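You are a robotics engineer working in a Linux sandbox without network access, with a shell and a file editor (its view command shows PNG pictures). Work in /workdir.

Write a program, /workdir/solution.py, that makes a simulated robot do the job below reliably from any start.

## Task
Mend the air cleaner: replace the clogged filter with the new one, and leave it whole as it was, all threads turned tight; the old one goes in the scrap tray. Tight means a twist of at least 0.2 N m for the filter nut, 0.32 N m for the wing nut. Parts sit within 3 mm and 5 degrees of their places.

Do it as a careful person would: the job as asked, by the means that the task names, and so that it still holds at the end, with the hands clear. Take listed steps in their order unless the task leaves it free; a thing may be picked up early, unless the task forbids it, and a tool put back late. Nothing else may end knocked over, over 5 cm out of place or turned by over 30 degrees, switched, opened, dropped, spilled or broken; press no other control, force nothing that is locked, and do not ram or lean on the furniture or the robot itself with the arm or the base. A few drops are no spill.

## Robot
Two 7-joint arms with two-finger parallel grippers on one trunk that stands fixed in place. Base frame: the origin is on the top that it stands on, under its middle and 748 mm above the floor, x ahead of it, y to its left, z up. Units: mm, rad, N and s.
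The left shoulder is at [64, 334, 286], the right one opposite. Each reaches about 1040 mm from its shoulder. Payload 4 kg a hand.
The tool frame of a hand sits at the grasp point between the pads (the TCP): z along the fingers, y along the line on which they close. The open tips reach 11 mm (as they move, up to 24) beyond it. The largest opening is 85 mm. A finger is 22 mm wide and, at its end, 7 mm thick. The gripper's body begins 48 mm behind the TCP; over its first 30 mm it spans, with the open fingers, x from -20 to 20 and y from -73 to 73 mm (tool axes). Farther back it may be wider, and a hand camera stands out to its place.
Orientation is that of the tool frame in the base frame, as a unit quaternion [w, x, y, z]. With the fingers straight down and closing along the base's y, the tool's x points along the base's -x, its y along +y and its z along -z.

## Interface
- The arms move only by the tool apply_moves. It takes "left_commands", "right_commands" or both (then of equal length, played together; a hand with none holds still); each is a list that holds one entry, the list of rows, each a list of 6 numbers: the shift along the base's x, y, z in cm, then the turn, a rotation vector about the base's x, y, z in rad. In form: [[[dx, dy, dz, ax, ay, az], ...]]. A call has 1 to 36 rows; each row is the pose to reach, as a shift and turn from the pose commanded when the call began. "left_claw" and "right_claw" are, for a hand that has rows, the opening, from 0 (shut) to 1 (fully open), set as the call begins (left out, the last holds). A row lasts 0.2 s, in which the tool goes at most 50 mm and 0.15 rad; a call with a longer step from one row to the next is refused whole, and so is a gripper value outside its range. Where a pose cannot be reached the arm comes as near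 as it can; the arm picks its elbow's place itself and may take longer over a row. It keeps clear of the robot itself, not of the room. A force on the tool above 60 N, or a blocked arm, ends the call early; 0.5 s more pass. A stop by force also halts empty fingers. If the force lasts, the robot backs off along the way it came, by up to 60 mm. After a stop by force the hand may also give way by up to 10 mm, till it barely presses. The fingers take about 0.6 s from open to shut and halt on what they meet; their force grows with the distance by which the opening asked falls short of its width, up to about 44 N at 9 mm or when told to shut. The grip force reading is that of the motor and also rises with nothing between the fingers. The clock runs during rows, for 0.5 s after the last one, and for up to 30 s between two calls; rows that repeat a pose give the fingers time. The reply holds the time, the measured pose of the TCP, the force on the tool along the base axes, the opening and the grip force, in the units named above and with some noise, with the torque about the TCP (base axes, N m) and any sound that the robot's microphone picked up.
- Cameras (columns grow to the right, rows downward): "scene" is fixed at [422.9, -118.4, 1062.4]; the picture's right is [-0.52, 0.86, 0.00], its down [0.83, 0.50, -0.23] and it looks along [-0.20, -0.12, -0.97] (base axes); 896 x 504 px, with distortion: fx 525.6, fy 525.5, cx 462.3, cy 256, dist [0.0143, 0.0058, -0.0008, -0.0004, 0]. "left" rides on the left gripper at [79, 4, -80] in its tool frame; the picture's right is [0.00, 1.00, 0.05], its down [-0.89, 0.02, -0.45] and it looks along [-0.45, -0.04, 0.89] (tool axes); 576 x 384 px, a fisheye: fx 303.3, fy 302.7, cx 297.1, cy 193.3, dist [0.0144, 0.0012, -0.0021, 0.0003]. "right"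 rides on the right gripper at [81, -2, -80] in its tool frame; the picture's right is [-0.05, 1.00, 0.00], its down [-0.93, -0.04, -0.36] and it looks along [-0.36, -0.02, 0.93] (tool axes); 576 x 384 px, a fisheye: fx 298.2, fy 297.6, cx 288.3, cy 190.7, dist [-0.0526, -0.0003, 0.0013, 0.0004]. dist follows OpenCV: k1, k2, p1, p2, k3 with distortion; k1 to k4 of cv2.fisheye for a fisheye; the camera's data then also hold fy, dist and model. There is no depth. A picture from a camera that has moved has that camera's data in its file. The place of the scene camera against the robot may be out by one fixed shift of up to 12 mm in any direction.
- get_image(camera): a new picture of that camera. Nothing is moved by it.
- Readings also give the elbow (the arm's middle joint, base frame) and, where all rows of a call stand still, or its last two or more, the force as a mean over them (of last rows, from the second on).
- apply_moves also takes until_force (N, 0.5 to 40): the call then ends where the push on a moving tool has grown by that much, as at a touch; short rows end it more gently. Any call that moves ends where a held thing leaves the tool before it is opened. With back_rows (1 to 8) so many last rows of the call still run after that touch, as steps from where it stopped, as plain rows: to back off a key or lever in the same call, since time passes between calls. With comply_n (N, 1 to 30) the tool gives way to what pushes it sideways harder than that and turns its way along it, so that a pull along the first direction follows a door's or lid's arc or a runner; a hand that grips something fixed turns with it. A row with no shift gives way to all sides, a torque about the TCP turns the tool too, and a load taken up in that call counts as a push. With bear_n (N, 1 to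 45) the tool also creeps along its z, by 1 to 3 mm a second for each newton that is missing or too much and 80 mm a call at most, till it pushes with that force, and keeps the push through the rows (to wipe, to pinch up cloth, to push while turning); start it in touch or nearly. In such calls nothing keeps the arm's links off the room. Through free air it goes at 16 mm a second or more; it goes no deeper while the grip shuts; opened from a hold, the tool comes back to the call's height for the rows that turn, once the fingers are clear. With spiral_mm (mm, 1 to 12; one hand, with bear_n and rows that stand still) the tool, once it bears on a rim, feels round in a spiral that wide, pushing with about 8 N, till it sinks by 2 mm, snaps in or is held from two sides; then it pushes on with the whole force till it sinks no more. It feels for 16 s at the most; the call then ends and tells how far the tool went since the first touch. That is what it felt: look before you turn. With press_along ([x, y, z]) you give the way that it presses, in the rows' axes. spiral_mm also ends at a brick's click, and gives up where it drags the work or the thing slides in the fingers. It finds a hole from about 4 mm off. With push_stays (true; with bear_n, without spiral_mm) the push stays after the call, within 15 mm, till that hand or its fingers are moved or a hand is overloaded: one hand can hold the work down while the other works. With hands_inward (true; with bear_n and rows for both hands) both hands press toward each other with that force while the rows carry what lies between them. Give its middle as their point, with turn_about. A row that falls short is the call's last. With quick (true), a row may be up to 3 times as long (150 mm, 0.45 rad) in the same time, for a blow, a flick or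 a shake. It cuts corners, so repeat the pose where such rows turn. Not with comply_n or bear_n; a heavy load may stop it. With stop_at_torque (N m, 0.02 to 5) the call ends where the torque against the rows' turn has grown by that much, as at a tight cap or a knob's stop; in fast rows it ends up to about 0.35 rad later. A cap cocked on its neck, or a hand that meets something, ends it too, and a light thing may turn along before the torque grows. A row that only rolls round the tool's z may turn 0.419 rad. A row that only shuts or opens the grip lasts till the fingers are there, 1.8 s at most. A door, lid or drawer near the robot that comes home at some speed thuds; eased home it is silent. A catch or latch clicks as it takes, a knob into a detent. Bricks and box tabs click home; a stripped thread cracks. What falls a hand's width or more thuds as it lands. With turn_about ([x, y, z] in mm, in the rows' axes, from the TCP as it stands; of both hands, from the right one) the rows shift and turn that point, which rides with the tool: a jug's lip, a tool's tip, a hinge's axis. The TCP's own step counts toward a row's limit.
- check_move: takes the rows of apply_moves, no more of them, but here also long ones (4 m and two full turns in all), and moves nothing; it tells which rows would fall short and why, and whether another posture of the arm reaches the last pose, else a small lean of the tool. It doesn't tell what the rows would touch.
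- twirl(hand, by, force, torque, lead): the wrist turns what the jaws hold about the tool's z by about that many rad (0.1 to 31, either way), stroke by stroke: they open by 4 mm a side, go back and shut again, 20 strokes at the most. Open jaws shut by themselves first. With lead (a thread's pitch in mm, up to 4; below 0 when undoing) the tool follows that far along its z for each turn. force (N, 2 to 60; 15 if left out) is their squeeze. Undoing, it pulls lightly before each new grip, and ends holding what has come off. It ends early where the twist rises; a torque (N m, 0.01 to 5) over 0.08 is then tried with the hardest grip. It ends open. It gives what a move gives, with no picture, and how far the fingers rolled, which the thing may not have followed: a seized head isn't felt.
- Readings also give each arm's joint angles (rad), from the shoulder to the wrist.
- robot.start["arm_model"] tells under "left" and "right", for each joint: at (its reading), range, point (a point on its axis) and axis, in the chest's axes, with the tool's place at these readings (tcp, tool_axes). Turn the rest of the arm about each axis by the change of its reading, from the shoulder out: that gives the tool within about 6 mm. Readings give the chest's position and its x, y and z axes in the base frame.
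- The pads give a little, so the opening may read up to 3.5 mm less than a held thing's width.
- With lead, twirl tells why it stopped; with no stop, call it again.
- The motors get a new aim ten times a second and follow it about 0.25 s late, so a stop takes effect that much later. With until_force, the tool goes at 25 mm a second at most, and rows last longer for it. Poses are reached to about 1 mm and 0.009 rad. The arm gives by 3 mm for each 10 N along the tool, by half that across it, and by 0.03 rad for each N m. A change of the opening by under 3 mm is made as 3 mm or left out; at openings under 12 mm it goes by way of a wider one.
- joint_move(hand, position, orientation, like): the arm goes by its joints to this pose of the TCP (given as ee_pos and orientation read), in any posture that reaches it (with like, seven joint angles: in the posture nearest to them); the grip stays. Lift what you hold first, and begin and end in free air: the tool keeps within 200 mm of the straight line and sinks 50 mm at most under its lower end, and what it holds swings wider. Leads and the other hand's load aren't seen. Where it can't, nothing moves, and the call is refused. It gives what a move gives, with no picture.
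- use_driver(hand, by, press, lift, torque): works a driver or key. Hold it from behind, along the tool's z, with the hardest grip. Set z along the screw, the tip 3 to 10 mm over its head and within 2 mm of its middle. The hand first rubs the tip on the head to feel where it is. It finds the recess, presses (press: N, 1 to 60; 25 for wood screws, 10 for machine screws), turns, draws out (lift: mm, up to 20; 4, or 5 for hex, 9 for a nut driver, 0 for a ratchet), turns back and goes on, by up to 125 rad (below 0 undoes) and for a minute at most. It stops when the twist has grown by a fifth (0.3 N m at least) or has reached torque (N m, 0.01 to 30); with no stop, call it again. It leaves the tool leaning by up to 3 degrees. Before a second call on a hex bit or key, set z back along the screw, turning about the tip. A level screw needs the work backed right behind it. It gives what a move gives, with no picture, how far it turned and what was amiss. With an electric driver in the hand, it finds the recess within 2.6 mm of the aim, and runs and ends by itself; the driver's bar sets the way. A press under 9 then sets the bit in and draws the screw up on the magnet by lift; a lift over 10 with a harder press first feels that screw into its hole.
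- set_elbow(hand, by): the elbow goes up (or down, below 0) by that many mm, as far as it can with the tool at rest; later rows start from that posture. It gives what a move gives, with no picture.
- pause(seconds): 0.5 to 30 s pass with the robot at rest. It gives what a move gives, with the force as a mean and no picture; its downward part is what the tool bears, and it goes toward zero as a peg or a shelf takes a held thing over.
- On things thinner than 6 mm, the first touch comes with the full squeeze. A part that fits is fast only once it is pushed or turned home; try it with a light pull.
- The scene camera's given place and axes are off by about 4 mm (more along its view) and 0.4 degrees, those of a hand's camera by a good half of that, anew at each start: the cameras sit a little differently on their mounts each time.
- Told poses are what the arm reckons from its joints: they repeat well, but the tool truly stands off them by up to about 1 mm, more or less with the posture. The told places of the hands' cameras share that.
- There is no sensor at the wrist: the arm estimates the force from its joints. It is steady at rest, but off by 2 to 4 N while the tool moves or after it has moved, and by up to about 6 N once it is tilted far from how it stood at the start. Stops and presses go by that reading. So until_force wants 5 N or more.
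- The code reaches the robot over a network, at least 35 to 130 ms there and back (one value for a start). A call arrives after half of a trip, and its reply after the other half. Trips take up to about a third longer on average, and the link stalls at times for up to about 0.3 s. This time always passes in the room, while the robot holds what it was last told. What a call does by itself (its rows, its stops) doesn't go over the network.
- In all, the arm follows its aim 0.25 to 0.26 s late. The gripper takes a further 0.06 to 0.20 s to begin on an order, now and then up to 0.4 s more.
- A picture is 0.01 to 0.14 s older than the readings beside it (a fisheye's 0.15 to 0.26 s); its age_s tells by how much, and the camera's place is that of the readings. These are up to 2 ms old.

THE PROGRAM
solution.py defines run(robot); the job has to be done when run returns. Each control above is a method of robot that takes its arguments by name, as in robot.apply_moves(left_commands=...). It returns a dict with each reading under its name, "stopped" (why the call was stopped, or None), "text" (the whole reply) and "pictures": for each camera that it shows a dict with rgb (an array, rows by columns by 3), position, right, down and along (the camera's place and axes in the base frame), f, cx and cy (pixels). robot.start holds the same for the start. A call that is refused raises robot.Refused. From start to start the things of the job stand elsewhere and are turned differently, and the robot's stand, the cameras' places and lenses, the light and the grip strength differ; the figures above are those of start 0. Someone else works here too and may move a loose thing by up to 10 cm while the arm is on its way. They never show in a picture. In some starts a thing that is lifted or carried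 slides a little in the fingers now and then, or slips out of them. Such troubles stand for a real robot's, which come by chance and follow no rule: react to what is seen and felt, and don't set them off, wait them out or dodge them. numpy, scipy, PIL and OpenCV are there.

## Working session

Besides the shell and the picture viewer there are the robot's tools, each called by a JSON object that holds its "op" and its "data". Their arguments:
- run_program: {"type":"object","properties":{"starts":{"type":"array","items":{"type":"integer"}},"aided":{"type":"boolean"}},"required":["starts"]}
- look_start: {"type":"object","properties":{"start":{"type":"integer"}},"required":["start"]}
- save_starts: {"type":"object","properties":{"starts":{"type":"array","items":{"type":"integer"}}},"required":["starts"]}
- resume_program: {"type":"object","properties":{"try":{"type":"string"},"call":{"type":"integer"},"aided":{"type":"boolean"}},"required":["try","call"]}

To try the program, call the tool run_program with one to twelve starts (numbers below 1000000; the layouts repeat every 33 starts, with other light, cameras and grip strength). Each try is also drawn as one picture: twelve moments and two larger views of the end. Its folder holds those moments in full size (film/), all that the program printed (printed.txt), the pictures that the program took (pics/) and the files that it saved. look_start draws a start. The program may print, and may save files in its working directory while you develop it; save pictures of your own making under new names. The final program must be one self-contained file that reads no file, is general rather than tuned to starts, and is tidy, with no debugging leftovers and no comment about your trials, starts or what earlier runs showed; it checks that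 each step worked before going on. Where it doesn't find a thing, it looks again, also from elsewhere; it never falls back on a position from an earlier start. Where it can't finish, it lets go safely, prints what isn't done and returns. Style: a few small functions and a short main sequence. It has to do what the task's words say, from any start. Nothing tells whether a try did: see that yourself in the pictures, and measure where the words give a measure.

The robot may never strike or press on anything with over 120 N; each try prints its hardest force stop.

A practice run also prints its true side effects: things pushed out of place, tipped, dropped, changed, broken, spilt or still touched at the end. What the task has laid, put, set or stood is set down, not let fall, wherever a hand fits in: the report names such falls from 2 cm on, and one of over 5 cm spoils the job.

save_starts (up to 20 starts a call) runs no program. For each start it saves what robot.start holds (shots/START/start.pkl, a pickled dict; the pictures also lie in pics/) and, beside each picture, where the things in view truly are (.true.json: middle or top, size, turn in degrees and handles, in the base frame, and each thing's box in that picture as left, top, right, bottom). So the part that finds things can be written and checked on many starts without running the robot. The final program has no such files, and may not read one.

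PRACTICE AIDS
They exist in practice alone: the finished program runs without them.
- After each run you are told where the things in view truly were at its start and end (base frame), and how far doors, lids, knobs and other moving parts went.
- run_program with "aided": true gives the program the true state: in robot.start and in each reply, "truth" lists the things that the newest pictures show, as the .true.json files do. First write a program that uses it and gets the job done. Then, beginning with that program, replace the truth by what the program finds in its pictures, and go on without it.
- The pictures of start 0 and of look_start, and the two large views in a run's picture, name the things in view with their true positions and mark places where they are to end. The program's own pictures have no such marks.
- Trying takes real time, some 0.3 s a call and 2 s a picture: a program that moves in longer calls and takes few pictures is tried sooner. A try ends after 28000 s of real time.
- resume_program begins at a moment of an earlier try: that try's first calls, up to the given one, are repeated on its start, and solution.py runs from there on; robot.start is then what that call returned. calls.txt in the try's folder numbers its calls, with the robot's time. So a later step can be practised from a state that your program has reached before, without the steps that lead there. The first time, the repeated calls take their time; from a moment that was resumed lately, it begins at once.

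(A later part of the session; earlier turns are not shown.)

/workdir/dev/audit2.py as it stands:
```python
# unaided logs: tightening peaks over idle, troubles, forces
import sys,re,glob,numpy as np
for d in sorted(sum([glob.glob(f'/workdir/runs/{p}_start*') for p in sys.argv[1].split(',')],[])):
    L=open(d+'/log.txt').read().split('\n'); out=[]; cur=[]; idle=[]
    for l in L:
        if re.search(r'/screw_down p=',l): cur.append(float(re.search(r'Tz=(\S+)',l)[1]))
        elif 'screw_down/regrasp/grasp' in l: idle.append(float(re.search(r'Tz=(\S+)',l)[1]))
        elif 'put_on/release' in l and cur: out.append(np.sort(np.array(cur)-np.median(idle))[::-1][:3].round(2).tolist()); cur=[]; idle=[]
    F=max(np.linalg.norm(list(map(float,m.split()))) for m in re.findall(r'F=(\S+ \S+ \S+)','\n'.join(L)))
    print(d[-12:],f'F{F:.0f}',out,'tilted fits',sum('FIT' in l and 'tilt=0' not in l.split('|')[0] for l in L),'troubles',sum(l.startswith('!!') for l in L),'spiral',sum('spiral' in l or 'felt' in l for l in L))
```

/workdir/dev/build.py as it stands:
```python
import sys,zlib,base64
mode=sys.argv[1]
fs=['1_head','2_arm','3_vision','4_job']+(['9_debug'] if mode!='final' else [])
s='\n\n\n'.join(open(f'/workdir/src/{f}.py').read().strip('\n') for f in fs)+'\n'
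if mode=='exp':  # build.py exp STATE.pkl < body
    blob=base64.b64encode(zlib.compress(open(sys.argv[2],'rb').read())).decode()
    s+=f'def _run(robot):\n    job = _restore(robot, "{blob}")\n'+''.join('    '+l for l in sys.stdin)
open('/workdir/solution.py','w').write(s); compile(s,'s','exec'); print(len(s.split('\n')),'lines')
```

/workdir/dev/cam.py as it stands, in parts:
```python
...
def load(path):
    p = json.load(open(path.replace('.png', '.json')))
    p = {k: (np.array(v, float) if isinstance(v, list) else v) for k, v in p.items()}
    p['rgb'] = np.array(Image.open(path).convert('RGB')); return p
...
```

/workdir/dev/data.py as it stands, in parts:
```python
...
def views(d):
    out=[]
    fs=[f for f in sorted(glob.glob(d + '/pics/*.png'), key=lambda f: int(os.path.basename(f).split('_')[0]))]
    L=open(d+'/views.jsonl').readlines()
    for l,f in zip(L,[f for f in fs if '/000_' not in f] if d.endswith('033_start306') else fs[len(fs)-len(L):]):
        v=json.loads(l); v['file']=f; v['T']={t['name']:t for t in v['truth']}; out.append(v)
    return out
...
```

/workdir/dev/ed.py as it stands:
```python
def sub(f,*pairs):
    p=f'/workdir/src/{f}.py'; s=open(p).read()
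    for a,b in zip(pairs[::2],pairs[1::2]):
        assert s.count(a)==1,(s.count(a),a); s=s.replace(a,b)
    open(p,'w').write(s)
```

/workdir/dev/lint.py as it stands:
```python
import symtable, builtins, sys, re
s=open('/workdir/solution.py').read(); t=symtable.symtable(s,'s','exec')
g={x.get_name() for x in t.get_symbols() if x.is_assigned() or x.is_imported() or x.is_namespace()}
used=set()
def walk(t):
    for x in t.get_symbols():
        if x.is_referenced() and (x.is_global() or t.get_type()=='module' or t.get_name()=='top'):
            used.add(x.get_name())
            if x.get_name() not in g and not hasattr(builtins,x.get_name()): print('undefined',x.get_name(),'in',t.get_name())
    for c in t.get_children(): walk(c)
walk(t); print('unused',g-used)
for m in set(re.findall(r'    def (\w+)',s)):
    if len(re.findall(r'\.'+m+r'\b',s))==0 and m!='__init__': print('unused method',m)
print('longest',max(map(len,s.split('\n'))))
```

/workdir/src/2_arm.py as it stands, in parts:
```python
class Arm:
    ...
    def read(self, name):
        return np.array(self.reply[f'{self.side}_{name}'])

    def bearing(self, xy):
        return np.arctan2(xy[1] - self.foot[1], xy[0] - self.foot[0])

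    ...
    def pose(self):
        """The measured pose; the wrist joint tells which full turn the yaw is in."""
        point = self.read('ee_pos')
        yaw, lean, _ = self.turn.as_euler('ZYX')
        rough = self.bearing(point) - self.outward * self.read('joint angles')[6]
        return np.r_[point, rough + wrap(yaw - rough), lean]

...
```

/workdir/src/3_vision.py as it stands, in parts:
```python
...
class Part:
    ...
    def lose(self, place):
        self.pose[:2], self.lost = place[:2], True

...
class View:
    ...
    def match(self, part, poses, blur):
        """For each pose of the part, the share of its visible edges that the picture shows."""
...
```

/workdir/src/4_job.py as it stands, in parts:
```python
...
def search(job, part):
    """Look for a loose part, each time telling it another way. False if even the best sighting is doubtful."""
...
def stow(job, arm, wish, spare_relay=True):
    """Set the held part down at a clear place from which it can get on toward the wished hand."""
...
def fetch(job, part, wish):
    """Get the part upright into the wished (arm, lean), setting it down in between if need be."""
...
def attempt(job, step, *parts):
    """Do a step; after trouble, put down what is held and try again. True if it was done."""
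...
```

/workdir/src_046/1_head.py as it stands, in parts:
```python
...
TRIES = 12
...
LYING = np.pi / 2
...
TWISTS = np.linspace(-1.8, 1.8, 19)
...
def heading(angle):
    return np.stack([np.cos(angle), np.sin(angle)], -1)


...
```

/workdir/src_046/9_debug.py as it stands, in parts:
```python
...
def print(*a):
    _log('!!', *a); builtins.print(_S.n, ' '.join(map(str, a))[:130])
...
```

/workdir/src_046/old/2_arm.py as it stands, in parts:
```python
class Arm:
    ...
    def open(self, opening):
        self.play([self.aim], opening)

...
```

View /workdir/runs/050_start415/film.png

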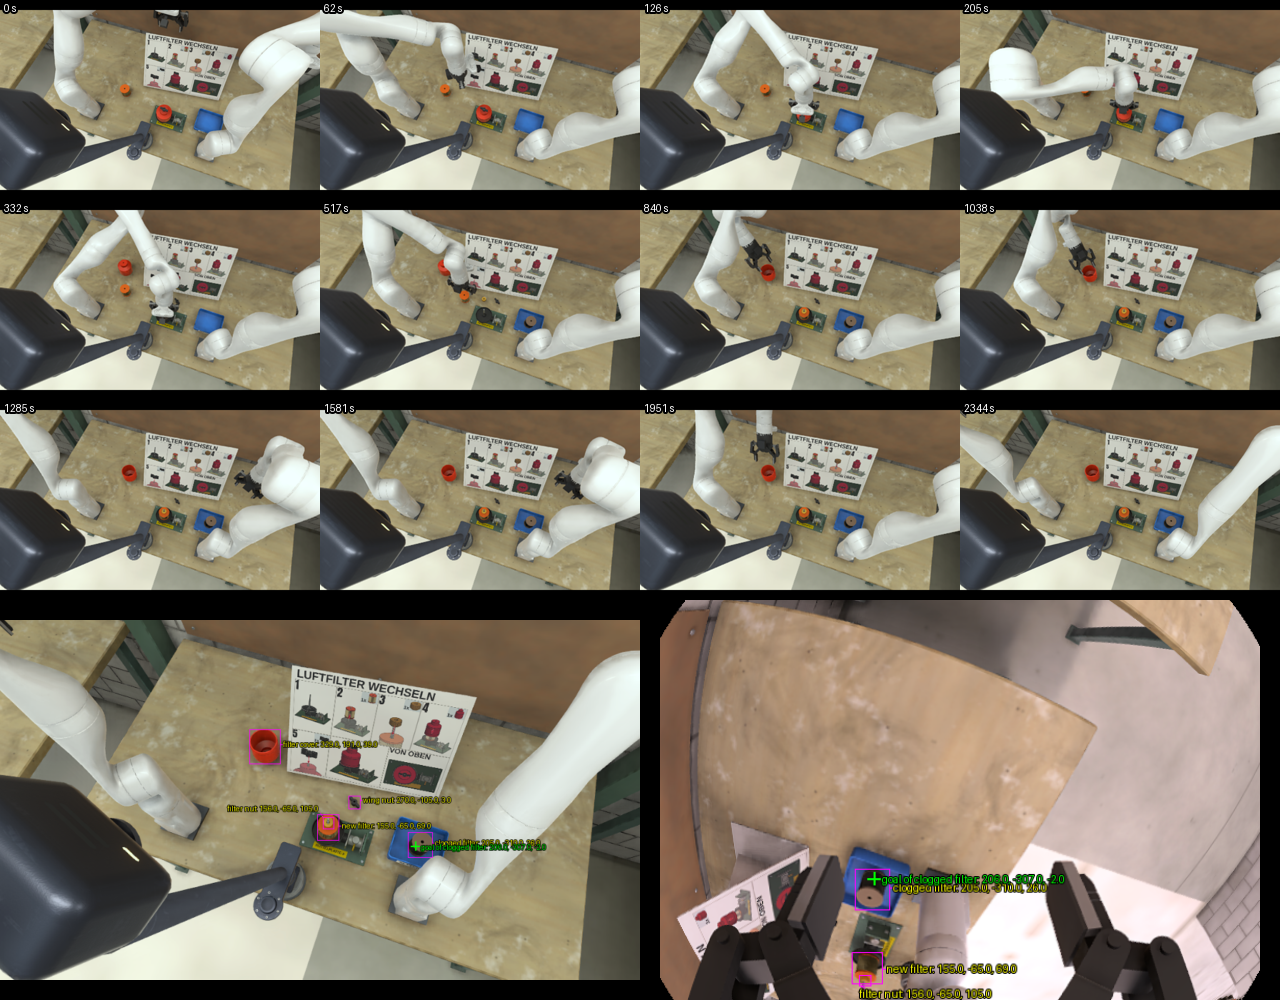

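```bash
cd /workdir/dev; python - <<'E'
from ed import sub
sub('3_vision',
'''waist=0, seat=0, tight=0, faint=0):''','''waist=0, seat=0, tight=0, faint=0, wall=0):''',
'''        self.missed = []              # places''','''        self.wall = wall              # of a cup too wide for the hand: the width gripped across its curved wall
        self.missed = []              # places''',
'''    def width(self, at):
        """The width gripped in a pose: a fallen wing nut is taken across its wings."""
        return 2 * self.radius if self.winged and at[4] else self.waist
''','''    def gapes(self, at):
        """Whether in a pose it is a cup with its open end up."""
        return self.wall > 0 and at[4] > LYING

    def width(self, at):
        """The width gripped in a pose: a cup that gapes is taken by its wall, a fallen wing nut across its wings."""
        return self.wall if self.gapes(at) else 2 * self.radius if self.winged and at[4] else self.waist

    @property
    def least_opening(self):
        """Fingers that shut further than this do not hold the part."""
        return min(self.waist, self.width(self.pose)) - 6
''',
'''            xy, floor = at[:2], at[2] - self.height / 2
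            z = floor + self.grip
''','''            xy = at[:2] + self.gapes(at) * (self.radius - self.wall / 2) * heading(yaw + np.pi / 2)
            floor = at[2] - self.height / 2
            z = floor + self.grip
''')
sub('2_arm',"self.read('grip_width') < self.load.waist - 6","self.read('grip_width') < self.load.least_opening",
"if not -6 < self.read('grip_width') - part.waist < (30 if part.winged else 12):","if not 0 < self.read('grip_width') - part.least_opening < (36 if part.winged else 18):")
sub('4_job','''    poses = [np.array([*xy - (low[0] + high[0]) / 2 * heading(yaw), z, yaw, lean]) for yaw in arm.bearing(xy) + TWISTS]
''','''    poses = [np.array([*xy - (low + high)[:2] / 2 @ heading([yaw, yaw + np.pi / 2]), z, yaw, lean])
             for yaw in arm.bearing(xy) + TWISTS]
''')
E
cd ..; python dev/build.py exp runs/050_start415/state_373.pkl <<'F'
globals().update(TRIES=4)
job.cover.lose(job.main.aim)
ok = attempt(job, put_on, job.cover); print('ok', ok)
attempt(job, withdraw)
F
sed -n 384,388p runs/050_start415/calls.txt | cut -c1-150
```

```text
1276 lines
384 747.0 s apply_moves
385 747.8 s apply_moves
386 748.2 s check_move
387 749.2 s apply_moves
388 750.3 s apply_moves
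```

{"op": "resume_program", "data": {"try": "050_start415", "call": 385, "aided": true}}

```text
start 415: the program ran to its end; ended at 941 s after 154 calls; force stops 0; side effects: none; picture: runs/051_start415/film.png
truly, at the start (base frame, mm): new filter middle [225.0, 194.0, 22.0], turned -36.0 degrees; filter cover middle [156.0, -65.0, 85.0], turned -89.0 degrees; wing nut middle [156.0, -65.0, 142.0], turned -97.0 degrees; cleaner scrap top [206.0, -307.0, -2.0], turned -90.0 degrees; leaflet middle [429.0, -93.0, 135.0], turned -83.0 degrees; scrap tray middle [206.0, -307.0, 11.0], turned -90.0 degrees
truly, at the end (base frame, mm): 
44 put_on: the filter cover could not be picked up
80 put_on: the filter cover could not be picked up
116 put_on: the filter cover could not be picked up
152 put_on: the filter cover could not be picked up
152 ok False
END cpu 19
```

```bash
cd /workdir/dev; python - <<'E'
from ed import sub
sub('4_job',"is_red, waist=45, seat=48)","is_red, waist=45, seat=48, wall=7)")
E
cd ..; python dev/build.py exp runs/050_start415/state_373.pkl <<'F'
globals().update(TRIES=4)
job.cover.lose(job.main.aim)
ok = attempt(job, put_on, job.cover); print('ok', ok)
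attempt(job, withdraw)
F
```

```text
1276 lines
```

{"op": "resume_program", "data": {"try": "050_start415", "call": 385, "aided": true}}

```text
start 415: the program ran to its end; ended at 861 s after 87 calls; force stops 0; side effects: none; picture: runs/052_start415/film.png
truly, at the start (base frame, mm): new filter middle [225.0, 194.0, 22.0], turned -36.0 degrees; filter cover middle [156.0, -65.0, 85.0], turned -89.0 degrees; wing nut middle [156.0, -65.0, 142.0], turned -97.0 degrees; cleaner scrap top [206.0, -307.0, -2.0], turned -90.0 degrees; leaflet middle [429.0, -93.0, 135.0], turned -83.0 degrees; scrap tray middle [206.0, -307.0, 11.0], turned -90.0 degrees
truly, at the end (base frame, mm): new filter middle [155.0, -65.0, 69.0], turned -35.0 degrees; filter cover middle [156.0, -66.0, 85.0], turned 66.0 degrees; wing nut middle [270.0, -105.0, 3.0], turned 58.0 degrees; clogged filter middle [205.0, -310.0, 26.0], turned -166.0 degrees; cleaner scrap top [206.0, -307.0, -2.0], turned -90.0 degrees
26 put_on: the left arm stopped: out of reach
85 ok True
END cpu 10
```

```bash
cd /workdir; cut -c1-260 runs/052_start415/log.txt | grep -v '0.00/0.00' | head -100
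```

```text
== 0 put_on filter cover bench=-6.7 scale=0.967 stud=155.8 -65.0 -2.90 0.24
2 749 l look_round/overlook/travel p=241.7 -40.1 239.2 y=0.00 F=-0 0 -1 Tz=-0.03 w=70.4 q=2.0 0.7 1.5 1.7 -0.7 1.4 -0.4
3 750 l look_round/overlook/look p=241.6 -39.9 239.3 y=-0.01 F=0 0 -1 Tz=-0.08 w=85.1
6 752 l look_round/overlook/travel p=240.4 50.5 240.0 y=-0.00 F=0 0 -0 Tz=0.20 w=85.1 q=2.1 0.6 1.7 2.0 -0.6 1.3 -0.2
7 752 l look_round/overlook/look p=240.7 50.3 239.9 y=-0.01 F=0 0 -0 Tz=0.12 w=85.1
8 FIT filter cover x2 0.85/1.07 at 322 229 39 yaw=0 tilt=180 1s | err=0.0 1.6 -0.2 yaw=30.0 tilt=180
8 FIT filter cover x2 0.11/0.16 at 149 -64 82 yaw=32 tilt=15 1s | err=-173.1 -291.1 42.7 yaw=30.0 tilt=180
10 760 l pick/approach/travel p=330.5 265.1 133.1 y=0.03 l=0.60 F=0 -0 -2 Tz=-0.05 w=85.1 q=0.8 0.8 1.0 1.8 -0.5 1.5 0.5
11 761 l pick/approach/touch p=330.5 264.9 133.7 y=0.03 l=0.60 F=0 -0 -1 Tz=-0.08 w=85.1
12 762 l approach/look_closely/look p=330.5 264.8 133.7 y=0.03 l=0.60 F=0 -0 -1 Tz=-0.09 w=85.1
13 FIT filter cover x1 0.86/0.92 at 322 227 39 yaw=0 tilt=180 1s | err=0.1 -0.2 -0.2 yaw=30.0 tilt=180
14 764 l put_on/pick/align p=330.5 264.9 133.6 y=0.03 l=0.60 F=0 -0 -1 Tz=-0.07 w=56.3
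15 764 l put_on/pick/align p=330.3 262.8 133.5 y=0.02 l=0.60 F=1 0 -1 Tz=-0.05 w=56.3
16 768 l put_on/pick/touch p=329.9 262.9 87.8 y=0.02 l=0.60 F=0 0 0 Tz=0.17 w=56.3
17 769 l put_on/pick/grasp p=330.0 262.9 87.8 y=0.02 l=0.60 F=0 0 0 Tz=0.20 w=6.4
18 check set_down/travel/count_reachable left hand would fall short: row 5.. (row 5: joint 4 at its end (1 is at the shoulder); short by 8.0 mm and 0.367 rad; another posture of the arm reach
19 check set_down/travel/count_reachable left hand would fall short: row 5.. (row 5: joint 4 at its end (1 is at the shoulder); short by 8.0 mm and 0.367 rad; another posture of the arm reach
20 check set_down/travel/count_reachable left hand would fall short: row 19.. (row 19: joint 4 at its end (1 is at the shoulder); short by 4.0 mm and 0.052 rad; another posture of the arm rea
21 check set_down/travel/count_reachable left hand would fall short: row 5.. (row 5: joint 4 at its end (1 is at the shoulder); short by 8.0 mm and 0.367 rad; another posture of the arm reach
22 check set_down/travel/count_reachable left hand would fall short: row 18.. (row 18: joint 4 at its end (1 is at the shoulder); short by 4.0 mm and 0.052 rad; another posture of the arm rea
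23 check set_down/travel/count_reachable left hand would fall short: row 30.. (row 30: joint 4 at its end (1 is at the shoulder); short by 2.0 mm and 0.175 rad; another posture of the arm rea
24 check set_down/travel/count_reachable left hand would fall short: row 30.. (row 30: joint 4 at its end (1 is at the shoulder); short by 2.0 mm and 0.14 rad; another posture of the arm reac
26 777 l stow/set_down/travel p=291.4 371.9 115.2 y=-0.72 l=-0.27 F=0 0 -2 Tz=-0.11 w=6.4 q=-1.5 0.7 -1.5 2.5 1.0 0.6 -0.0 left hand out of reach, approached as far as the arm can: row 16 (row 16: joint 4 at its end (1 is at the shoulder); short by 2.0 mm and 
!! put_on: the left arm stopped: out of reach
27 check set_down/travel/count_reachable left hand would fall short: row 2.. (row 2: joint 4 at its end (1 is at the shoulder); short by 14.0 mm and 0.0 rad; another posture of the arm reache
28 check set_down/travel/count_reachable left hand would fall short: row 2.. (row 2: joint 4 at its end (1 is at the shoulder); short by 14.0 mm and 0.0 rad; another posture of the arm reache
29 check set_down/travel/count_reachable left hand would fall short: row 2.. (row 2: joint 4 at its end (1 is at the shoulder); short by 14.0 mm and 0.0 rad; another posture of the arm reache
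30 check set_down/travel/count_reachable left hand would fall short: row 2.. (row 2: joint 4 at its end (1 is at the shoulder); short by 14.0 mm and 0.0 rad; another posture of the arm reache
31 check set_down/travel/count_reachable left hand would fall short: row 2.. (row 2: joint 4 at its end (1 is at the shoulder); short by 14.0 mm and 0.0 rad; another posture of the arm reache
32 check set_down/travel/count_reachable left hand would fall short: row 2.. (row 2: joint 4 at its end (1 is at the shoulder); short by 14.0 mm and 0.0 rad; another posture of the arm reache
33 check set_down/travel/count_reachable left hand would fall short: row 2.. (row 2: joint 4 at its end (1 is at the shoulder); short by 14.0 mm and 0.0 rad; another posture of the arm reache
34 check set_down/travel/count_reachable left hand would fall short: row 2.. (row 2: joint 4 at its end (1 is at the shoulder); short by 14.0 mm and 0.0 rad; another posture of the arm reache
35 check set_down/travel/count_reachable left hand would fall short: row 2.. (row 2: joint 4 at its end (1 is at the shoulder); short by 7.0 mm and 0.0 rad; another posture of the arm reaches
36 check set_down/travel/count_reachable left hand would fall short: row 2.. (row 2: joint 4 at its end (1 is at the shoulder); short by 7.0 mm and 0.0 rad; another posture of the arm reaches
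37 check set_down/travel/count_reachable left hand would fall short: row 2.. (row 2: joint 4 at its end (1 is at the shoulder); short by 14.0 mm and 0.0 rad; another posture of the arm reache
38 check set_down/travel/count_reachable left hand would fall short: row 2.. (row 2: joint 4 at its end (1 is at the shoulder); short by 7.0 mm and 0.0 rad; another posture of the arm reaches
39 check set_down/travel/count_reachable left hand would fall short: row 2.. (row 2: joint 4 at its end (1 is at the shoulder); short by 7.0 mm and 0.0 rad; another posture of the arm reaches
40 check set_down/travel/count_reachable left hand would fall short: row 2.. (row 2: joint 4 at its end (1 is at the shoulder); short by 7.0 mm and 0.0 rad; another posture of the arm reaches
41 check set_down/travel/count_reachable left hand would fall short: row 2.. (row 2: joint 4 at its end (1 is at the shoulder); short by 7.0 mm and 0.0 rad; another posture of the arm reaches
43 783 l stow/set_down/travel p=286.3 387.9 69.8 y=-1.19 l=-0.92 F=2 1 -2 Tz=-0.07 w=6.4 q=-1.9 1.8 -1.6 2.3 1.0 1.2 1.0
44 785 l stow/set_down/touch p=286.1 388.1 42.3 y=-1.20 l=-0.93 F=2 0 -1 Tz=-0.40 w=6.4 TOUCH
45 786 l stow/set_down/release p=285.9 388.0 41.5 y=-1.19 l=-0.92 F=2 1 -2 Tz=-0.39 w=56.3
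46 788 l stow/set_down/release p=273.0 422.1 69.2 y=-1.19 l=-0.92 F=3 -0 -0 Tz=-0.39 w=56.3
47 789 l set_down/look_closely/look p=273.1 421.3 69.2 y=-1.20 l=-0.92 F=3 -0 -1 Tz=-0.45 w=85.1
48 FIT filter cover x1 0.80/1.08 at 268 333 33 yaw=289 tilt=90 1s | err=-0.5 1.0 1.0 yaw=19.0 tilt=90
50 795 l pick/approach/travel p=283.1 289.2 105.3 y=-1.23 l=0.60 F=-0 -0 -1 Tz=-0.03 w=85.1 q=-0.0 0.8 -1.0 2.1 0.8 1.3 -0.3
51 797 l pick/approach/touch p=283.8 289.1 88.5 y=-1.23 l=0.60 F=-1 -0 -2 Tz=0.02 w=85.1
52 798 l approach/look_closely/look p=283.8 289.0 88.6 y=-1.24 l=0.59 F=-1 -0 -2 Tz=0.03 w=85.1
53 FIT filter cover x1 0.69/0.82 at 269 331 33 yaw=288 tilt=90 1s | err=0.4 -0.5 1.0 yaw=19.0 tilt=90
54 800 l put_on/pick/align p=283.8 289.0 88.6 y=-1.24 l=0.59 F=-1 -0 -2 Tz=0.02 w=70.4
55 800 l put_on/pick/align p=283.7 286.4 88.7 y=-1.24 l=0.61 F=1 0 -2 Tz=0.04 w=70.4
56 803 l put_on/pick/touch p=283.8 287.2 43.4 y=-1.24 l=0.61 F=1 0 -1 Tz=0.17 w=70.4
57 805 l put_on/pick/grasp p=284.0 286.4 43.7 y=-1.25 l=0.60 F=0 1 -2 Tz=-0.04 w=43.2
59 811 l stow/set_down/travel p=357.0 322.2 124.6 y=-1.25 l=-0.92 F=2 -1 -3 Tz=-0.49 w=43.2 q=-1.6 1.4 -1.5 2.3 0.8 0.8 0.9
60 813 l stow/set_down/touch p=357.2 321.6 89.8 y=-1.25 l=-0.92 F=2 -0 1 Tz=-0.43 w=43.2 TOUCH
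61 814 l stow/set_down/release p=357.2 321.6 89.7 y=-1.25 l=-0.92 F=2 -0 0 Tz=-0.36 w=70.1
62 816 l stow/set_down/release p=345.5 356.3 117.2 y=-1.25 l=-0.92 F=2 0 -2 Tz=-0.28 w=70.1
63 817 l set_down/look_closely/look p=345.5 356.2 117.1 y=-1.24 l=-0.92 F=2 0 -2 Tz=-0.30 w=84.8
64 FIT filter cover x1 0.70/1.19 at 360 313 39 yaw=0 tilt=0 1s | err=0.1 0.0 -0.2 yaw=75.0 tilt=0
66 822 l pick/approach/travel p=359.8 312.6 132.8 y=0.14 F=-1 1 0 Tz=0.10 w=84.8 q=-0.7 0.4 -0.9 2.2 0.5 0.7 -0.7
67 823 l pick/approach/touch p=359.6 312.7 132.9 y=0.15 F=-1 1 0 Tz=0.13 w=84.8
68 824 l approach/look_closely/look p=359.7 312.7 132.9 y=0.15 F=-1 1 0 Tz=0.10 w=84.8
69 FIT filter cover x1 0.64/1.13 at 360 312 39 yaw=0 tilt=0 0s | err=-0.2 -0.5 -0.2 yaw=75.0 tilt=0
70 826 l put_on/pick/align p=359.7 312.7 132.9 y=0.15 F=-1 1 0 Tz=0.11 w=70.1
71 827 l put_on/pick/align p=359.7 312.7 132.9 y=0.15 F=-1 1 0 Tz=0.10 w=70.1
72 830 l put_on/pick/touch p=359.7 312.9 88.4 y=0.14 F=-0 0 -0 Tz=-0.08 w=70.1
73 831 l put_on/pick/grasp p=359.8 312.9 88.3 y=0.14 F=-0 0 -0 Tz=-0.09 w=44.5
75 838 l put_on/lower_onto_stud/travel p=156.1 -64.5 246.1 y=0.00 F=1 1 -2 Tz=-0.19 w=44.5 q=0.6 0.5 -1.0 1.7 0.4 1.2 -1.7
76 839 l put_on/lower_onto_stud/align p=155.8 -64.7 247.0 y=0.00 F=1 1 -2 Tz=-0.16 w=44.5
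77 840 l put_on/lower_onto_stud/align p=156.4 -65.7 246.7 y=0.00 F=-0 0 -2 Tz=-0.03 w=44.5
78 846 l put_on/lower_onto_stud/touch p=156.2 -65.3 134.6 y=-0.00 F=0 1 -1 Tz=0.05 w=44.5 TOUCH
79 848 l _run/put_on/release p=156.2 -65.4 134.5 y=-0.00 F=-0 1 -2 Tz=0.00 w=70.4
80 849 l _run/put_on/release p=155.6 -65.4 180.0 y=-0.00 F=1 0 -1 Tz=0.03 w=70.4
81 850 l _run/put_on/align p=155.5 -65.5 179.9 y=-0.00 F=0 0 -1 Tz=0.07 w=13.4
82 851 l _run/put_on/align p=156.6 -64.8 179.7 y=-0.00 F=1 0 -1 Tz=0.11 w=13.4
83 852 l _run/put_on/feel_top p=156.4 -64.6 169.2 y=-0.00 F=-0 1 -1 Tz=0.12 w=13.4
84 853 l put_on/feel_top/touch p=156.5 -64.9 154.5 y=-0.00 F=-0 -0 -0 Tz=0.13 w=13.4 TOUCH
85 854 l _run/put_on/feel_top p=156.4 -64.7 184.4 y=-0.00 F=-1 0 -1 Tz=-0.16 w=13.4
!! ok True
== 85 withdraw bench=-6.7 scale=0.967 stud=155.8 -65.0 -2.90 0.24
87 861 l withdraw/park/travel p=201.5 699.8 400.7 y=1.20 F=-1 -0 -2 Tz=0.04 w=13.4 q=-1.2 0.2 -0.0 1.3 0.0 1.6 0.0
```

View /workdir/runs/052_start415/film.png

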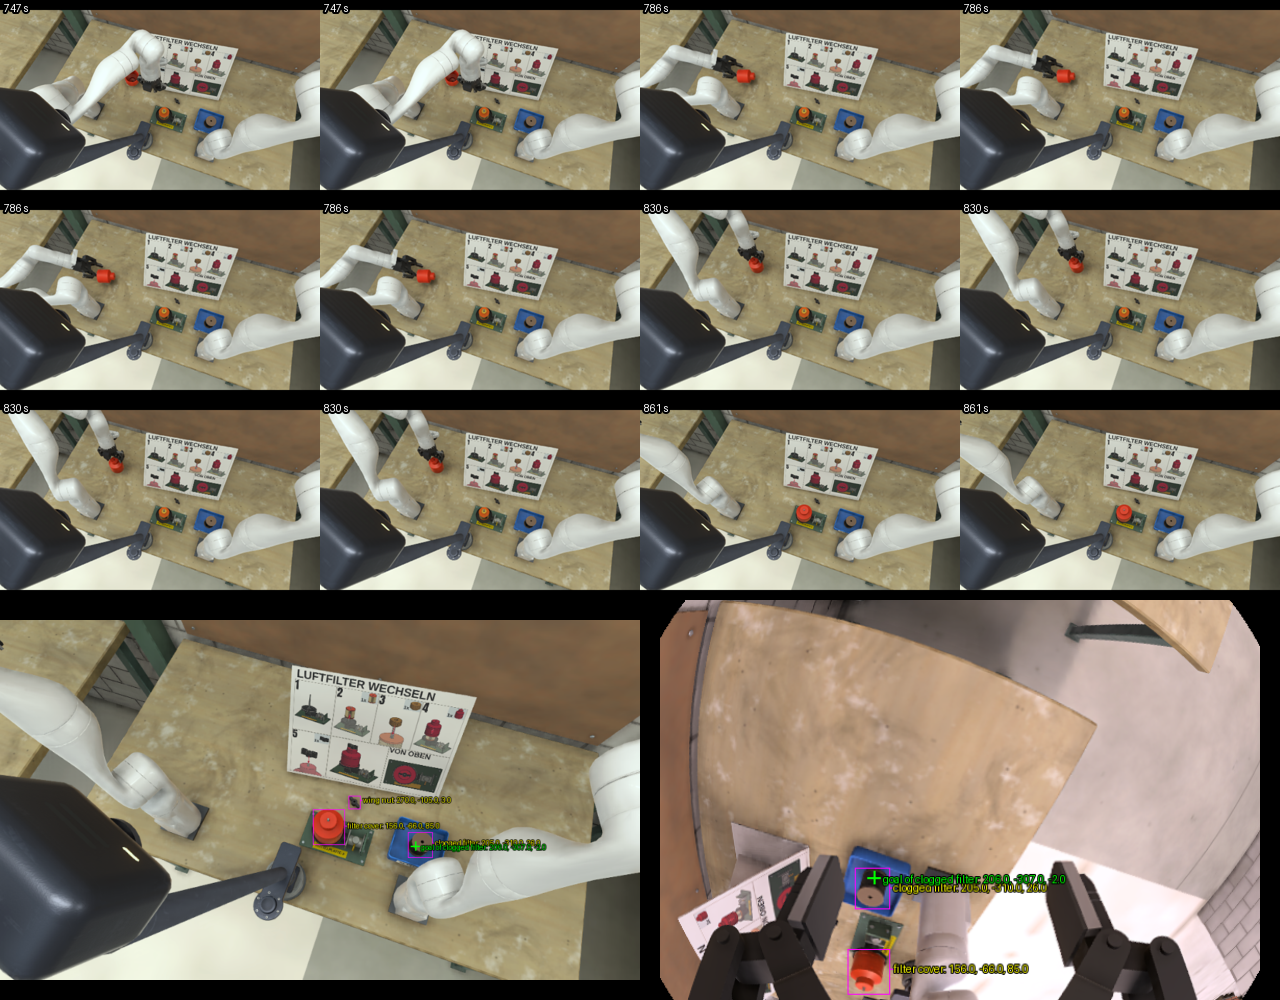

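```bash
cd /workdir; cat dev/exp_topple.txt; python - <<'E'
import glob,re,collections
C=collections.defaultdict(list)
for f in sorted(glob.glob('runs/*/log.txt')):
    last=None
    for l in open(f):
        m=re.match(r'\d+ FIT (.*) x1 ([\d.]+)/?([\d.]*) at .* tilt=(\d+) \d+s',l)
        if m and float(m[2])>0.3: last=(m[1],m[4])
        if 'pick/grasp' in l and last:
            if last[1]!='0': C[last].append(f.split('/')[1]+':'+re.search(r'w=([\d.]+)',l)[1])
            last=None
for k,v in C.items(): print(k,len(v),v[-8:])
E
python dev/audit2.py 050 | cut -c1-200 | tail -30
```

```text
def topple(job, part, goal):
    for _ in range(5):
        if part.pose[4] == goal: return
        if part.pose[4] == LYING: part.pose[3] += np.pi
        else: part.pose[4] = np.pi
        hold = best_hold(job, part, part.pose, (job.main, 0)); arm = hold.arm
        go(job, arm, hold.pose, hover=45, opening=85)
        arm.align(hold.pose, opening=opening_for(part.width(part.pose))); arm.touch(hold.pose[2]); arm.grasp(part)
        if part.pose[4] == LYING: part.pose[3] -= np.pi; arm.carry(hold); part.pose[3] += np.pi
        else: part.pose[4] = 0; arm.carry(hold); part.pose[4] = np.pi
        stow(job, arm, (job.main, 0), False)
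def lay(job, part): topple(job, part, LYING)
def invert(job, part): topple(job, part, np.pi)
('filter nut', '90') 7 ['027_start162:25.9', '027_start162:25.1', '027_start162:25.9', '027_start162:25.9', '029_start170:26.2', '029_start170:26.9', '044_start362:28.3']
('new filter', '90') 1 ['029_start170:54.4']
('filter cover', '90') 4 ['029_start170:45.4', '029_start170:45.4', '046_start5526:44.8', '052_start415:43.2']
('wing nut', '90') 3 ['029_start170:45.1', '039_start331:42.0', '044_start358:43.2']
('filter nut', '180') 1 ['044_start362:28.3']
('filter cover', '180') 1 ['052_start415:6.4']
050_start411 F13 [[0.74, 0.6, 0.54], [1.06, 0.94, 0.64]] tilted fits 0 troubles 0 spiral 0
050_start412 F8 [[1.09, 0.88, 0.14], [0.94, 0.86, 0.7]] tilted fits 1 troubles 1 spiral 0
050_start413 F13 [[0.74, 0.57, 0.4], [0.93, 0.76, 0.62]] tilted fits 0 troubles 0 spiral 0
050_start414 F8 [[0.72, 0.61, 0.58], [0.81, 0.73, 0.68]] tilted fits 0 troubles 0 spiral 0
050_start415 F12 [[0.63, 0.53, 0.47]] tilted fits 208 troubles 15 spiral 0
050_start416 F13 [[0.71, 0.66, 0.52], [0.99, 0.84, 0.65]] tilted fits 0 troubles 0 spiral 0
050_start417 F13 [[1.3, 0.92, 0.91], [0.85, 0.8, 0.61]] tilted fits 0 troubles 0 spiral 0
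050_start418 F11 [[1.03, 0.94, 0.56], [0.85, 0.69, 0.59]] tilted fits 1 troubles 1 spiral 0
050_start419 F9 [[0.53, 0.48, 0.4], [0.82, 0.72, 0.51]] tilted fits 0 troubles 0 spiral 0
050_start420 F10 [[0.82, 0.62, 0.54], [0.86, 0.66, 0.66]] tilted fits 0 troubles 0 spiral 0
050_start421 F14 [[0.78, 0.72, 0.69], [0.81, 0.62, 0.61]] tilted fits 0 troubles 0 spiral 0
050_start422 F14 [[1.03, 0.74, 0.69], [0.8, 0.68, 0.66]] tilted fits 0 troubles 0 spiral 0
```

```bash
cd /workdir; (cat dev/exp_topple.txt; cat <<'F'
globals().update(TRIES=5)
def right(job, part):
    fetch(job, part, (job.main, 0)); stow(job, job.main, (job.main, 0))
for part in (job.new, job.wing_nut):
    ok = attempt(job, invert, part); t = _S.T.get(part.name, {}); print('inverted', part.name, ok, part.pose.round(1), t['centre'], t['tilt'])
    part.lose(part.pose + 30); part.pose[4] = 0
    ok = attempt(job, right, part); t = _S.T.get(part.name, {}); print('righted', part.name, ok, part.pose.round(1), t['centre'], t['tilt'])
attempt(job, withdraw)
F
) | python dev/build.py exp runs/046_start410/state_258.pkl
```

```text
1293 lines
```

{"op": "resume_program", "data": {"try": "046_start410", "call": 258, "aided": true}}

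```text
start 410: the program ran to its end; ended at 1053 s after 352 calls; force stops 0; side effects: none; picture: runs/053_start410/film.png
truly, at the start (base frame, mm): new filter middle [200.0, 264.0, 25.0], turned -14.0 degrees; filter cover middle [146.0, 132.0, 88.0], turned -86.0 degrees; wing nut middle [146.0, 132.0, 144.0], turned -86.0 degrees; cleaner scrap top [172.0, -117.0, -1.0], turned -58.0 degrees; leaflet middle [435.0, 158.0, 128.0], turned -96.0 degrees; scrap tray middle [172.0, -117.0, 12.0], turned -58.0 degrees
truly, at the end (base frame, mm): new filter middle [255.0, 255.0, 25.0], turned -75.0 degrees; filter cover middle [360.0, -315.0, 41.0], turned -83.0 degrees; filter nut middle [270.0, 1.0, 3.0], turned -26.0 degrees; wing nut middle [331.0, -180.0, 5.0], turned 30.0 degrees; clogged filter middle [166.0, -116.0, 28.0], turned -55.0 degrees; cleaner scrap top [166.0, -118.0, -1.0], turned -61.0 degrees
51 inverted new filter True [255.4 256.8  25.1   0.    3.1   0. ] [255.0, 256.0, 25.0] 180
137 righted new filter True [255.2 254.8  25.1   0.    0.    0. ] [255.0, 255.0, 25.0] 0
232 inverted wing nut True [ 329.4 -179.2    5.4    1.6    3.1    0. ] [330.0, -180.0, 5.0] 180
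350 righted wing nut True [ 330.6 -180.4    5.4    2.1    0.     0. ] [331.0, -180.0, 5.0] 0
END cpu 36
```

```bash
cd /workdir; grep -v ' check ' runs/053_start410/log.txt | grep -E 'FIT|grasp|TOUCH|==|!!' | grep -v '0.00/0.00' | cut -c1-150; python - <<'E'
import json
last=None
for l in open('/workdir/runs/053_start410/views.jsonl'):
    v=json.loads(l)
    for t in v['truth']:
        if 'scrap' in t['name'] and (t['name'],t.get('centre',t.get('top')))!=last and t['name']=='scrap tray': last=(t['name'],t.get('centre',t.get('top'))); print(v['n'],last)
E
```

```text
== 0 invert new filter bench=-4.4 scale=0.981 stud=146.3 132.2 -0.18 2.96
6 520 l invert/topple/grasp p=212.0 262.6 61.7 y=-0.22 l=0.61 F=0 -1 -2 Tz=-0.02 w=54.7
19 529 l stow/set_down/touch p=259.0 302.9 34.3 y=-1.71 l=-0.92 F=2 0 1 Tz=-0.20 w=54.7 TOUCH
23 FIT new filter x1 0.73/0.98 at 253 267 23 yaw=83 tilt=90 0s | err=0.2 0.2 0.1 yaw=172.0 tilt=90
29 549 l invert/topple/grasp p=249.9 236.9 34.2 y=-1.70 l=0.60 F=-1 1 0 Tz=-0.48 w=54.7
47 559 l stow/set_down/touch p=257.8 264.5 57.8 y=-1.77 l=-0.91 F=2 0 1 Tz=-0.37 w=54.3 TOUCH
51 FIT new filter x1 0.80/1.19 at 255 257 25 yaw=0 tilt=180 0s | err=0.4 0.8 0.1 yaw=84.0 tilt=180
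!! inverted new filter True [255.4 256.8  25.1   0.    3.1   0. ] [255.0, 256.0, 25.0] 180
== 51 right new filter bench=-4.4 scale=0.981 stud=146.3 132.2 -0.18 2.96
61 FIT new filter x2 0.88/1.19 at 255 257 25 yaw=0 tilt=180 1s | err=0.4 1.2 0.1 yaw=84.0 tilt=180
66 FIT new filter x1 0.87/1.00 at 256 256 25 yaw=0 tilt=180 0s | err=0.8 -0.2 0.1 yaw=84.0 tilt=180
70 595 l right/pick/grasp p=259.5 246.9 58.8 y=-1.16 l=0.60 F=-1 0 -0 Tz=-0.37 w=54.7
83 603 l stow/set_down/touch p=259.6 303.2 33.4 y=-1.69 l=-0.93 F=1 0 2 Tz=-0.02 w=54.7 TOUCH
87 FIT new filter x1 0.75/1.01 at 257 270 23 yaw=262 tilt=90 0s | err=0.1 0.6 0.1 yaw=-7.0 tilt=90
92 FIT new filter x1 0.83/0.95 at 258 269 23 yaw=261 tilt=90 1s | err=1.0 -0.2 0.1 yaw=-7.0 tilt=90
96 625 l right/pick/grasp p=253.3 238.2 34.1 y=-1.72 l=0.60 F=-0 0 -1 Tz=-0.21 w=54.7
114 635 l stow/set_down/touch p=256.4 263.8 58.6 y=-1.75 l=-0.92 F=2 -0 2 Tz=-0.07 w=54.7 TOUCH
118 FIT new filter x1 0.78/1.22 at 254 256 25 yaw=0 tilt=0 1s | err=0.7 0.0 0.1 yaw=-75.0 tilt=0
126 FIT new filter x1 0.73/1.09 at 253 256 25 yaw=0 tilt=0 0s | err=0.4 -0.2 0.1 yaw=-75.0 tilt=0
130 668 r right/pick/grasp p=253.2 255.8 58.6 y=1.25 F=-1 -2 0 Tz=0.13 w=54.3
133 671 r stow/set_down/touch p=255.2 254.8 58.6 y=1.25 F=-0 1 2 Tz=0.04 w=54.3 TOUCH
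137 FIT new filter x1 0.70/1.07 at 255 255 25 yaw=0 tilt=0 0s | err=0.2 -0.2 0.1 yaw=-75.0 tilt=0
!! righted new filter True [255.2 254.8  25.1   0.    0.    0. ] [255.0, 255.0, 25.0] 0
== 137 invert wing nut bench=-4.4 scale=0.981 stud=146.3 132.2 -0.18 2.96
146 702 l invert/topple/grasp p=325.4 -190.9 21.0 y=-0.75 l=-0.40 F=-1 1 1 Tz=-0.14 w=43.1
165 718 l stow/set_down/touch p=284.4 425.7 21.0 y=-1.43 l=-0.40 F=2 1 2 Tz=0.05 w=43.1 TOUCH
169 FIT wing nut x1 0.64/0.85 at 286 420 5 yaw=98 tilt=0 1s | err=0.6 0.2 0.4 yaw=-172.0 tilt=0
176 738 l invert/topple/grasp p=284.9 430.0 21.4 y=1.70 l=0.60 F=0 -0 1 Tz=-0.01 w=43.1
195 753 l stow/set_down/touch p=247.7 403.7 17.7 y=-1.11 l=-0.92 F=1 0 3 Tz=-0.17 w=43.1 TOUCH
199 FIT wing nut x1 0.53/0.76 at 257 390 4 yaw=115 tilt=90 1s | err=0.0 0.0 0.3 yaw=27.0 tilt=90
208 786 r invert/topple/grasp p=260.0 384.1 20.9 y=2.01 l=-0.40 F=-2 -0 -0 Tz=-0.06 w=44.1
214 801 r stow/set_down/touch p=284.8 -426.5 20.6 y=1.42 l=-0.40 F=-1 -0 1 Tz=-0.08 w=44.1 TOUCH
218 FIT wing nut x1 0.51/0.80 at 285 -421 4 yaw=82 tilt=90 1s | err=-0.6 -1.1 0.3 yaw=-8.0 tilt=90
224 823 r invert/topple/grasp p=284.1 -430.2 20.7 y=-1.71 l=0.59 F=-4 -0 -3 Tz=-0.21 w=43.5
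228 835 r stow/set_down/touch p=325.7 -164.3 17.5 y=-1.29 l=-0.92 F=0 -1 4 Tz=0.05 w=43.5 TOUCH
232 FIT wing nut x1 0.68/1.02 at 329 -179 5 yaw=94 tilt=180 1s | err=-0.6 0.8 0.4 yaw=3.0 tilt=180
!! inverted wing nut True [ 329.4 -179.2    5.4    1.6    3.1    0. ] [330.0, -180.0, 5.0] 180
== 232 right wing nut bench=-4.4 scale=0.981 stud=146.3 132.2 -0.18 2.96
240 FIT wing nut x2 0.51/0.70 at 330 -180 5 yaw=92 tilt=180 5s | err=0.1 0.0 0.4 yaw=3.0 tilt=180
245 FIT wing nut x1 0.69/1.05 at 330 -180 5 yaw=93 tilt=180 1s | err=-0.1 0.0 0.4 yaw=3.0 tilt=180
249 867 r right/pick/grasp p=329.5 -179.7 21.7 y=1.62 F=-2 0 1 Tz=0.06 w=43.1
252 872 r stow/set_down/touch p=329.2 -179.4 21.5 y=0.51 F=-2 0 -1 Tz=0.10 w=43.1 TOUCH
256 FIT wing nut x1 0.74/1.10 at 330 -180 5 yaw=28 tilt=180 1s | err=0.1 0.2 0.4 yaw=3.0 tilt=180
265 FIT wing nut x1 0.64/1.10 at 330 -180 5 yaw=205 tilt=180 1s | err=0.1 0.2 0.4 yaw=3.0 tilt=180
269 912 l right/pick/grasp p=321.0 -184.0 21.0 y=-2.71 l=0.60 F=-0 -1 1 Tz=-0.23 w=43.5
291 932 l stow/set_down/touch p=247.1 402.9 17.5 y=-1.11 l=-0.92 F=0 0 3 Tz=-0.08 w=43.5 TOUCH
295 FIT wing nut x1 0.56/0.78 at 255 392 4 yaw=294 tilt=90 1s | err=-0.8 0.5 0.3 yaw=25.0 tilt=90
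303 FIT wing nut x1 0.49/0.75 at 255 391 4 yaw=295 tilt=90 1s | err=-1.2 0.2 0.3 yaw=25.0 tilt=90
307 966 r right/pick/grasp p=257.5 385.2 20.7 y=2.00 l=-0.40 F=-1 -1 -1 Tz=-0.02 w=44.1
313 980 r stow/set_down/touch p=284.3 -426.6 20.3 y=1.42 l=-0.40 F=-2 1 -1 Tz=-0.19 w=43.5 TOUCH
317 FIT wing nut x1 0.48/0.77 at 285 -420 4 yaw=261 tilt=90 1s | err=0.1 0.1 0.3 yaw=-8.0 tilt=90
322 FIT wing nut x1 0.68/1.11 at 285 -420 4 yaw=264 tilt=90 1s | err=-0.4 -0.4 0.3 yaw=-8.0 tilt=90
326 1006 r right/pick/grasp p=283.2 -430.4 20.2 y=-1.68 l=0.60 F=-1 0 -1 Tz=0.07 w=44.1
330 1018 r stow/set_down/touch p=325.0 -165.2 17.6 y=-1.29 l=-0.92 F=-2 -3 3 Tz=0.36 w=44.1 TOUCH
334 FIT wing nut x1 0.66/0.99 at 329 -179 5 yaw=92 tilt=0 1s | err=0.0 1.0 0.4 yaw=3.0 tilt=0
339 FIT wing nut x1 0.60/0.83 at 329 -180 5 yaw=92 tilt=0 1s | err=0.1 0.2 0.4 yaw=3.0 tilt=0
343 1038 r right/pick/grasp p=328.8 -180.3 21.5 y=0.04 F=-1 0 1 Tz=-0.05 w=17.7
346 1043 r stow/set_down/touch p=330.5 -180.7 21.5 y=0.51 F=-2 -0 1 Tz=-0.21 w=17.7 TOUCH
350 FIT wing nut x1 0.58/0.86 at 331 -180 5 yaw=119 tilt=0 1s | err=-0.4 -0.4 0.4 yaw=30.0 tilt=0
!! righted wing nut True [ 330.6 -180.4    5.4    2.1    0.     0. ] [331.0, -180.0, 5.0] 0
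== 350 withdraw bench=-4.4 scale=0.981 stud=146.3 132.2 -0.18 2.96
51 ('scrap tray', [172.0, -118.0, 12.0])
232 ('scrap tray', [166.0, -118.0, 12.0])
```

```bash
cd /workdir; cp -r src src_053; python dev/build.py final; python dev/lint.py; cp solution.py final_054.py; python dev/build.py debug
```

```text
1206 lines
unused {'run'}
longest 120
1270 lines
```

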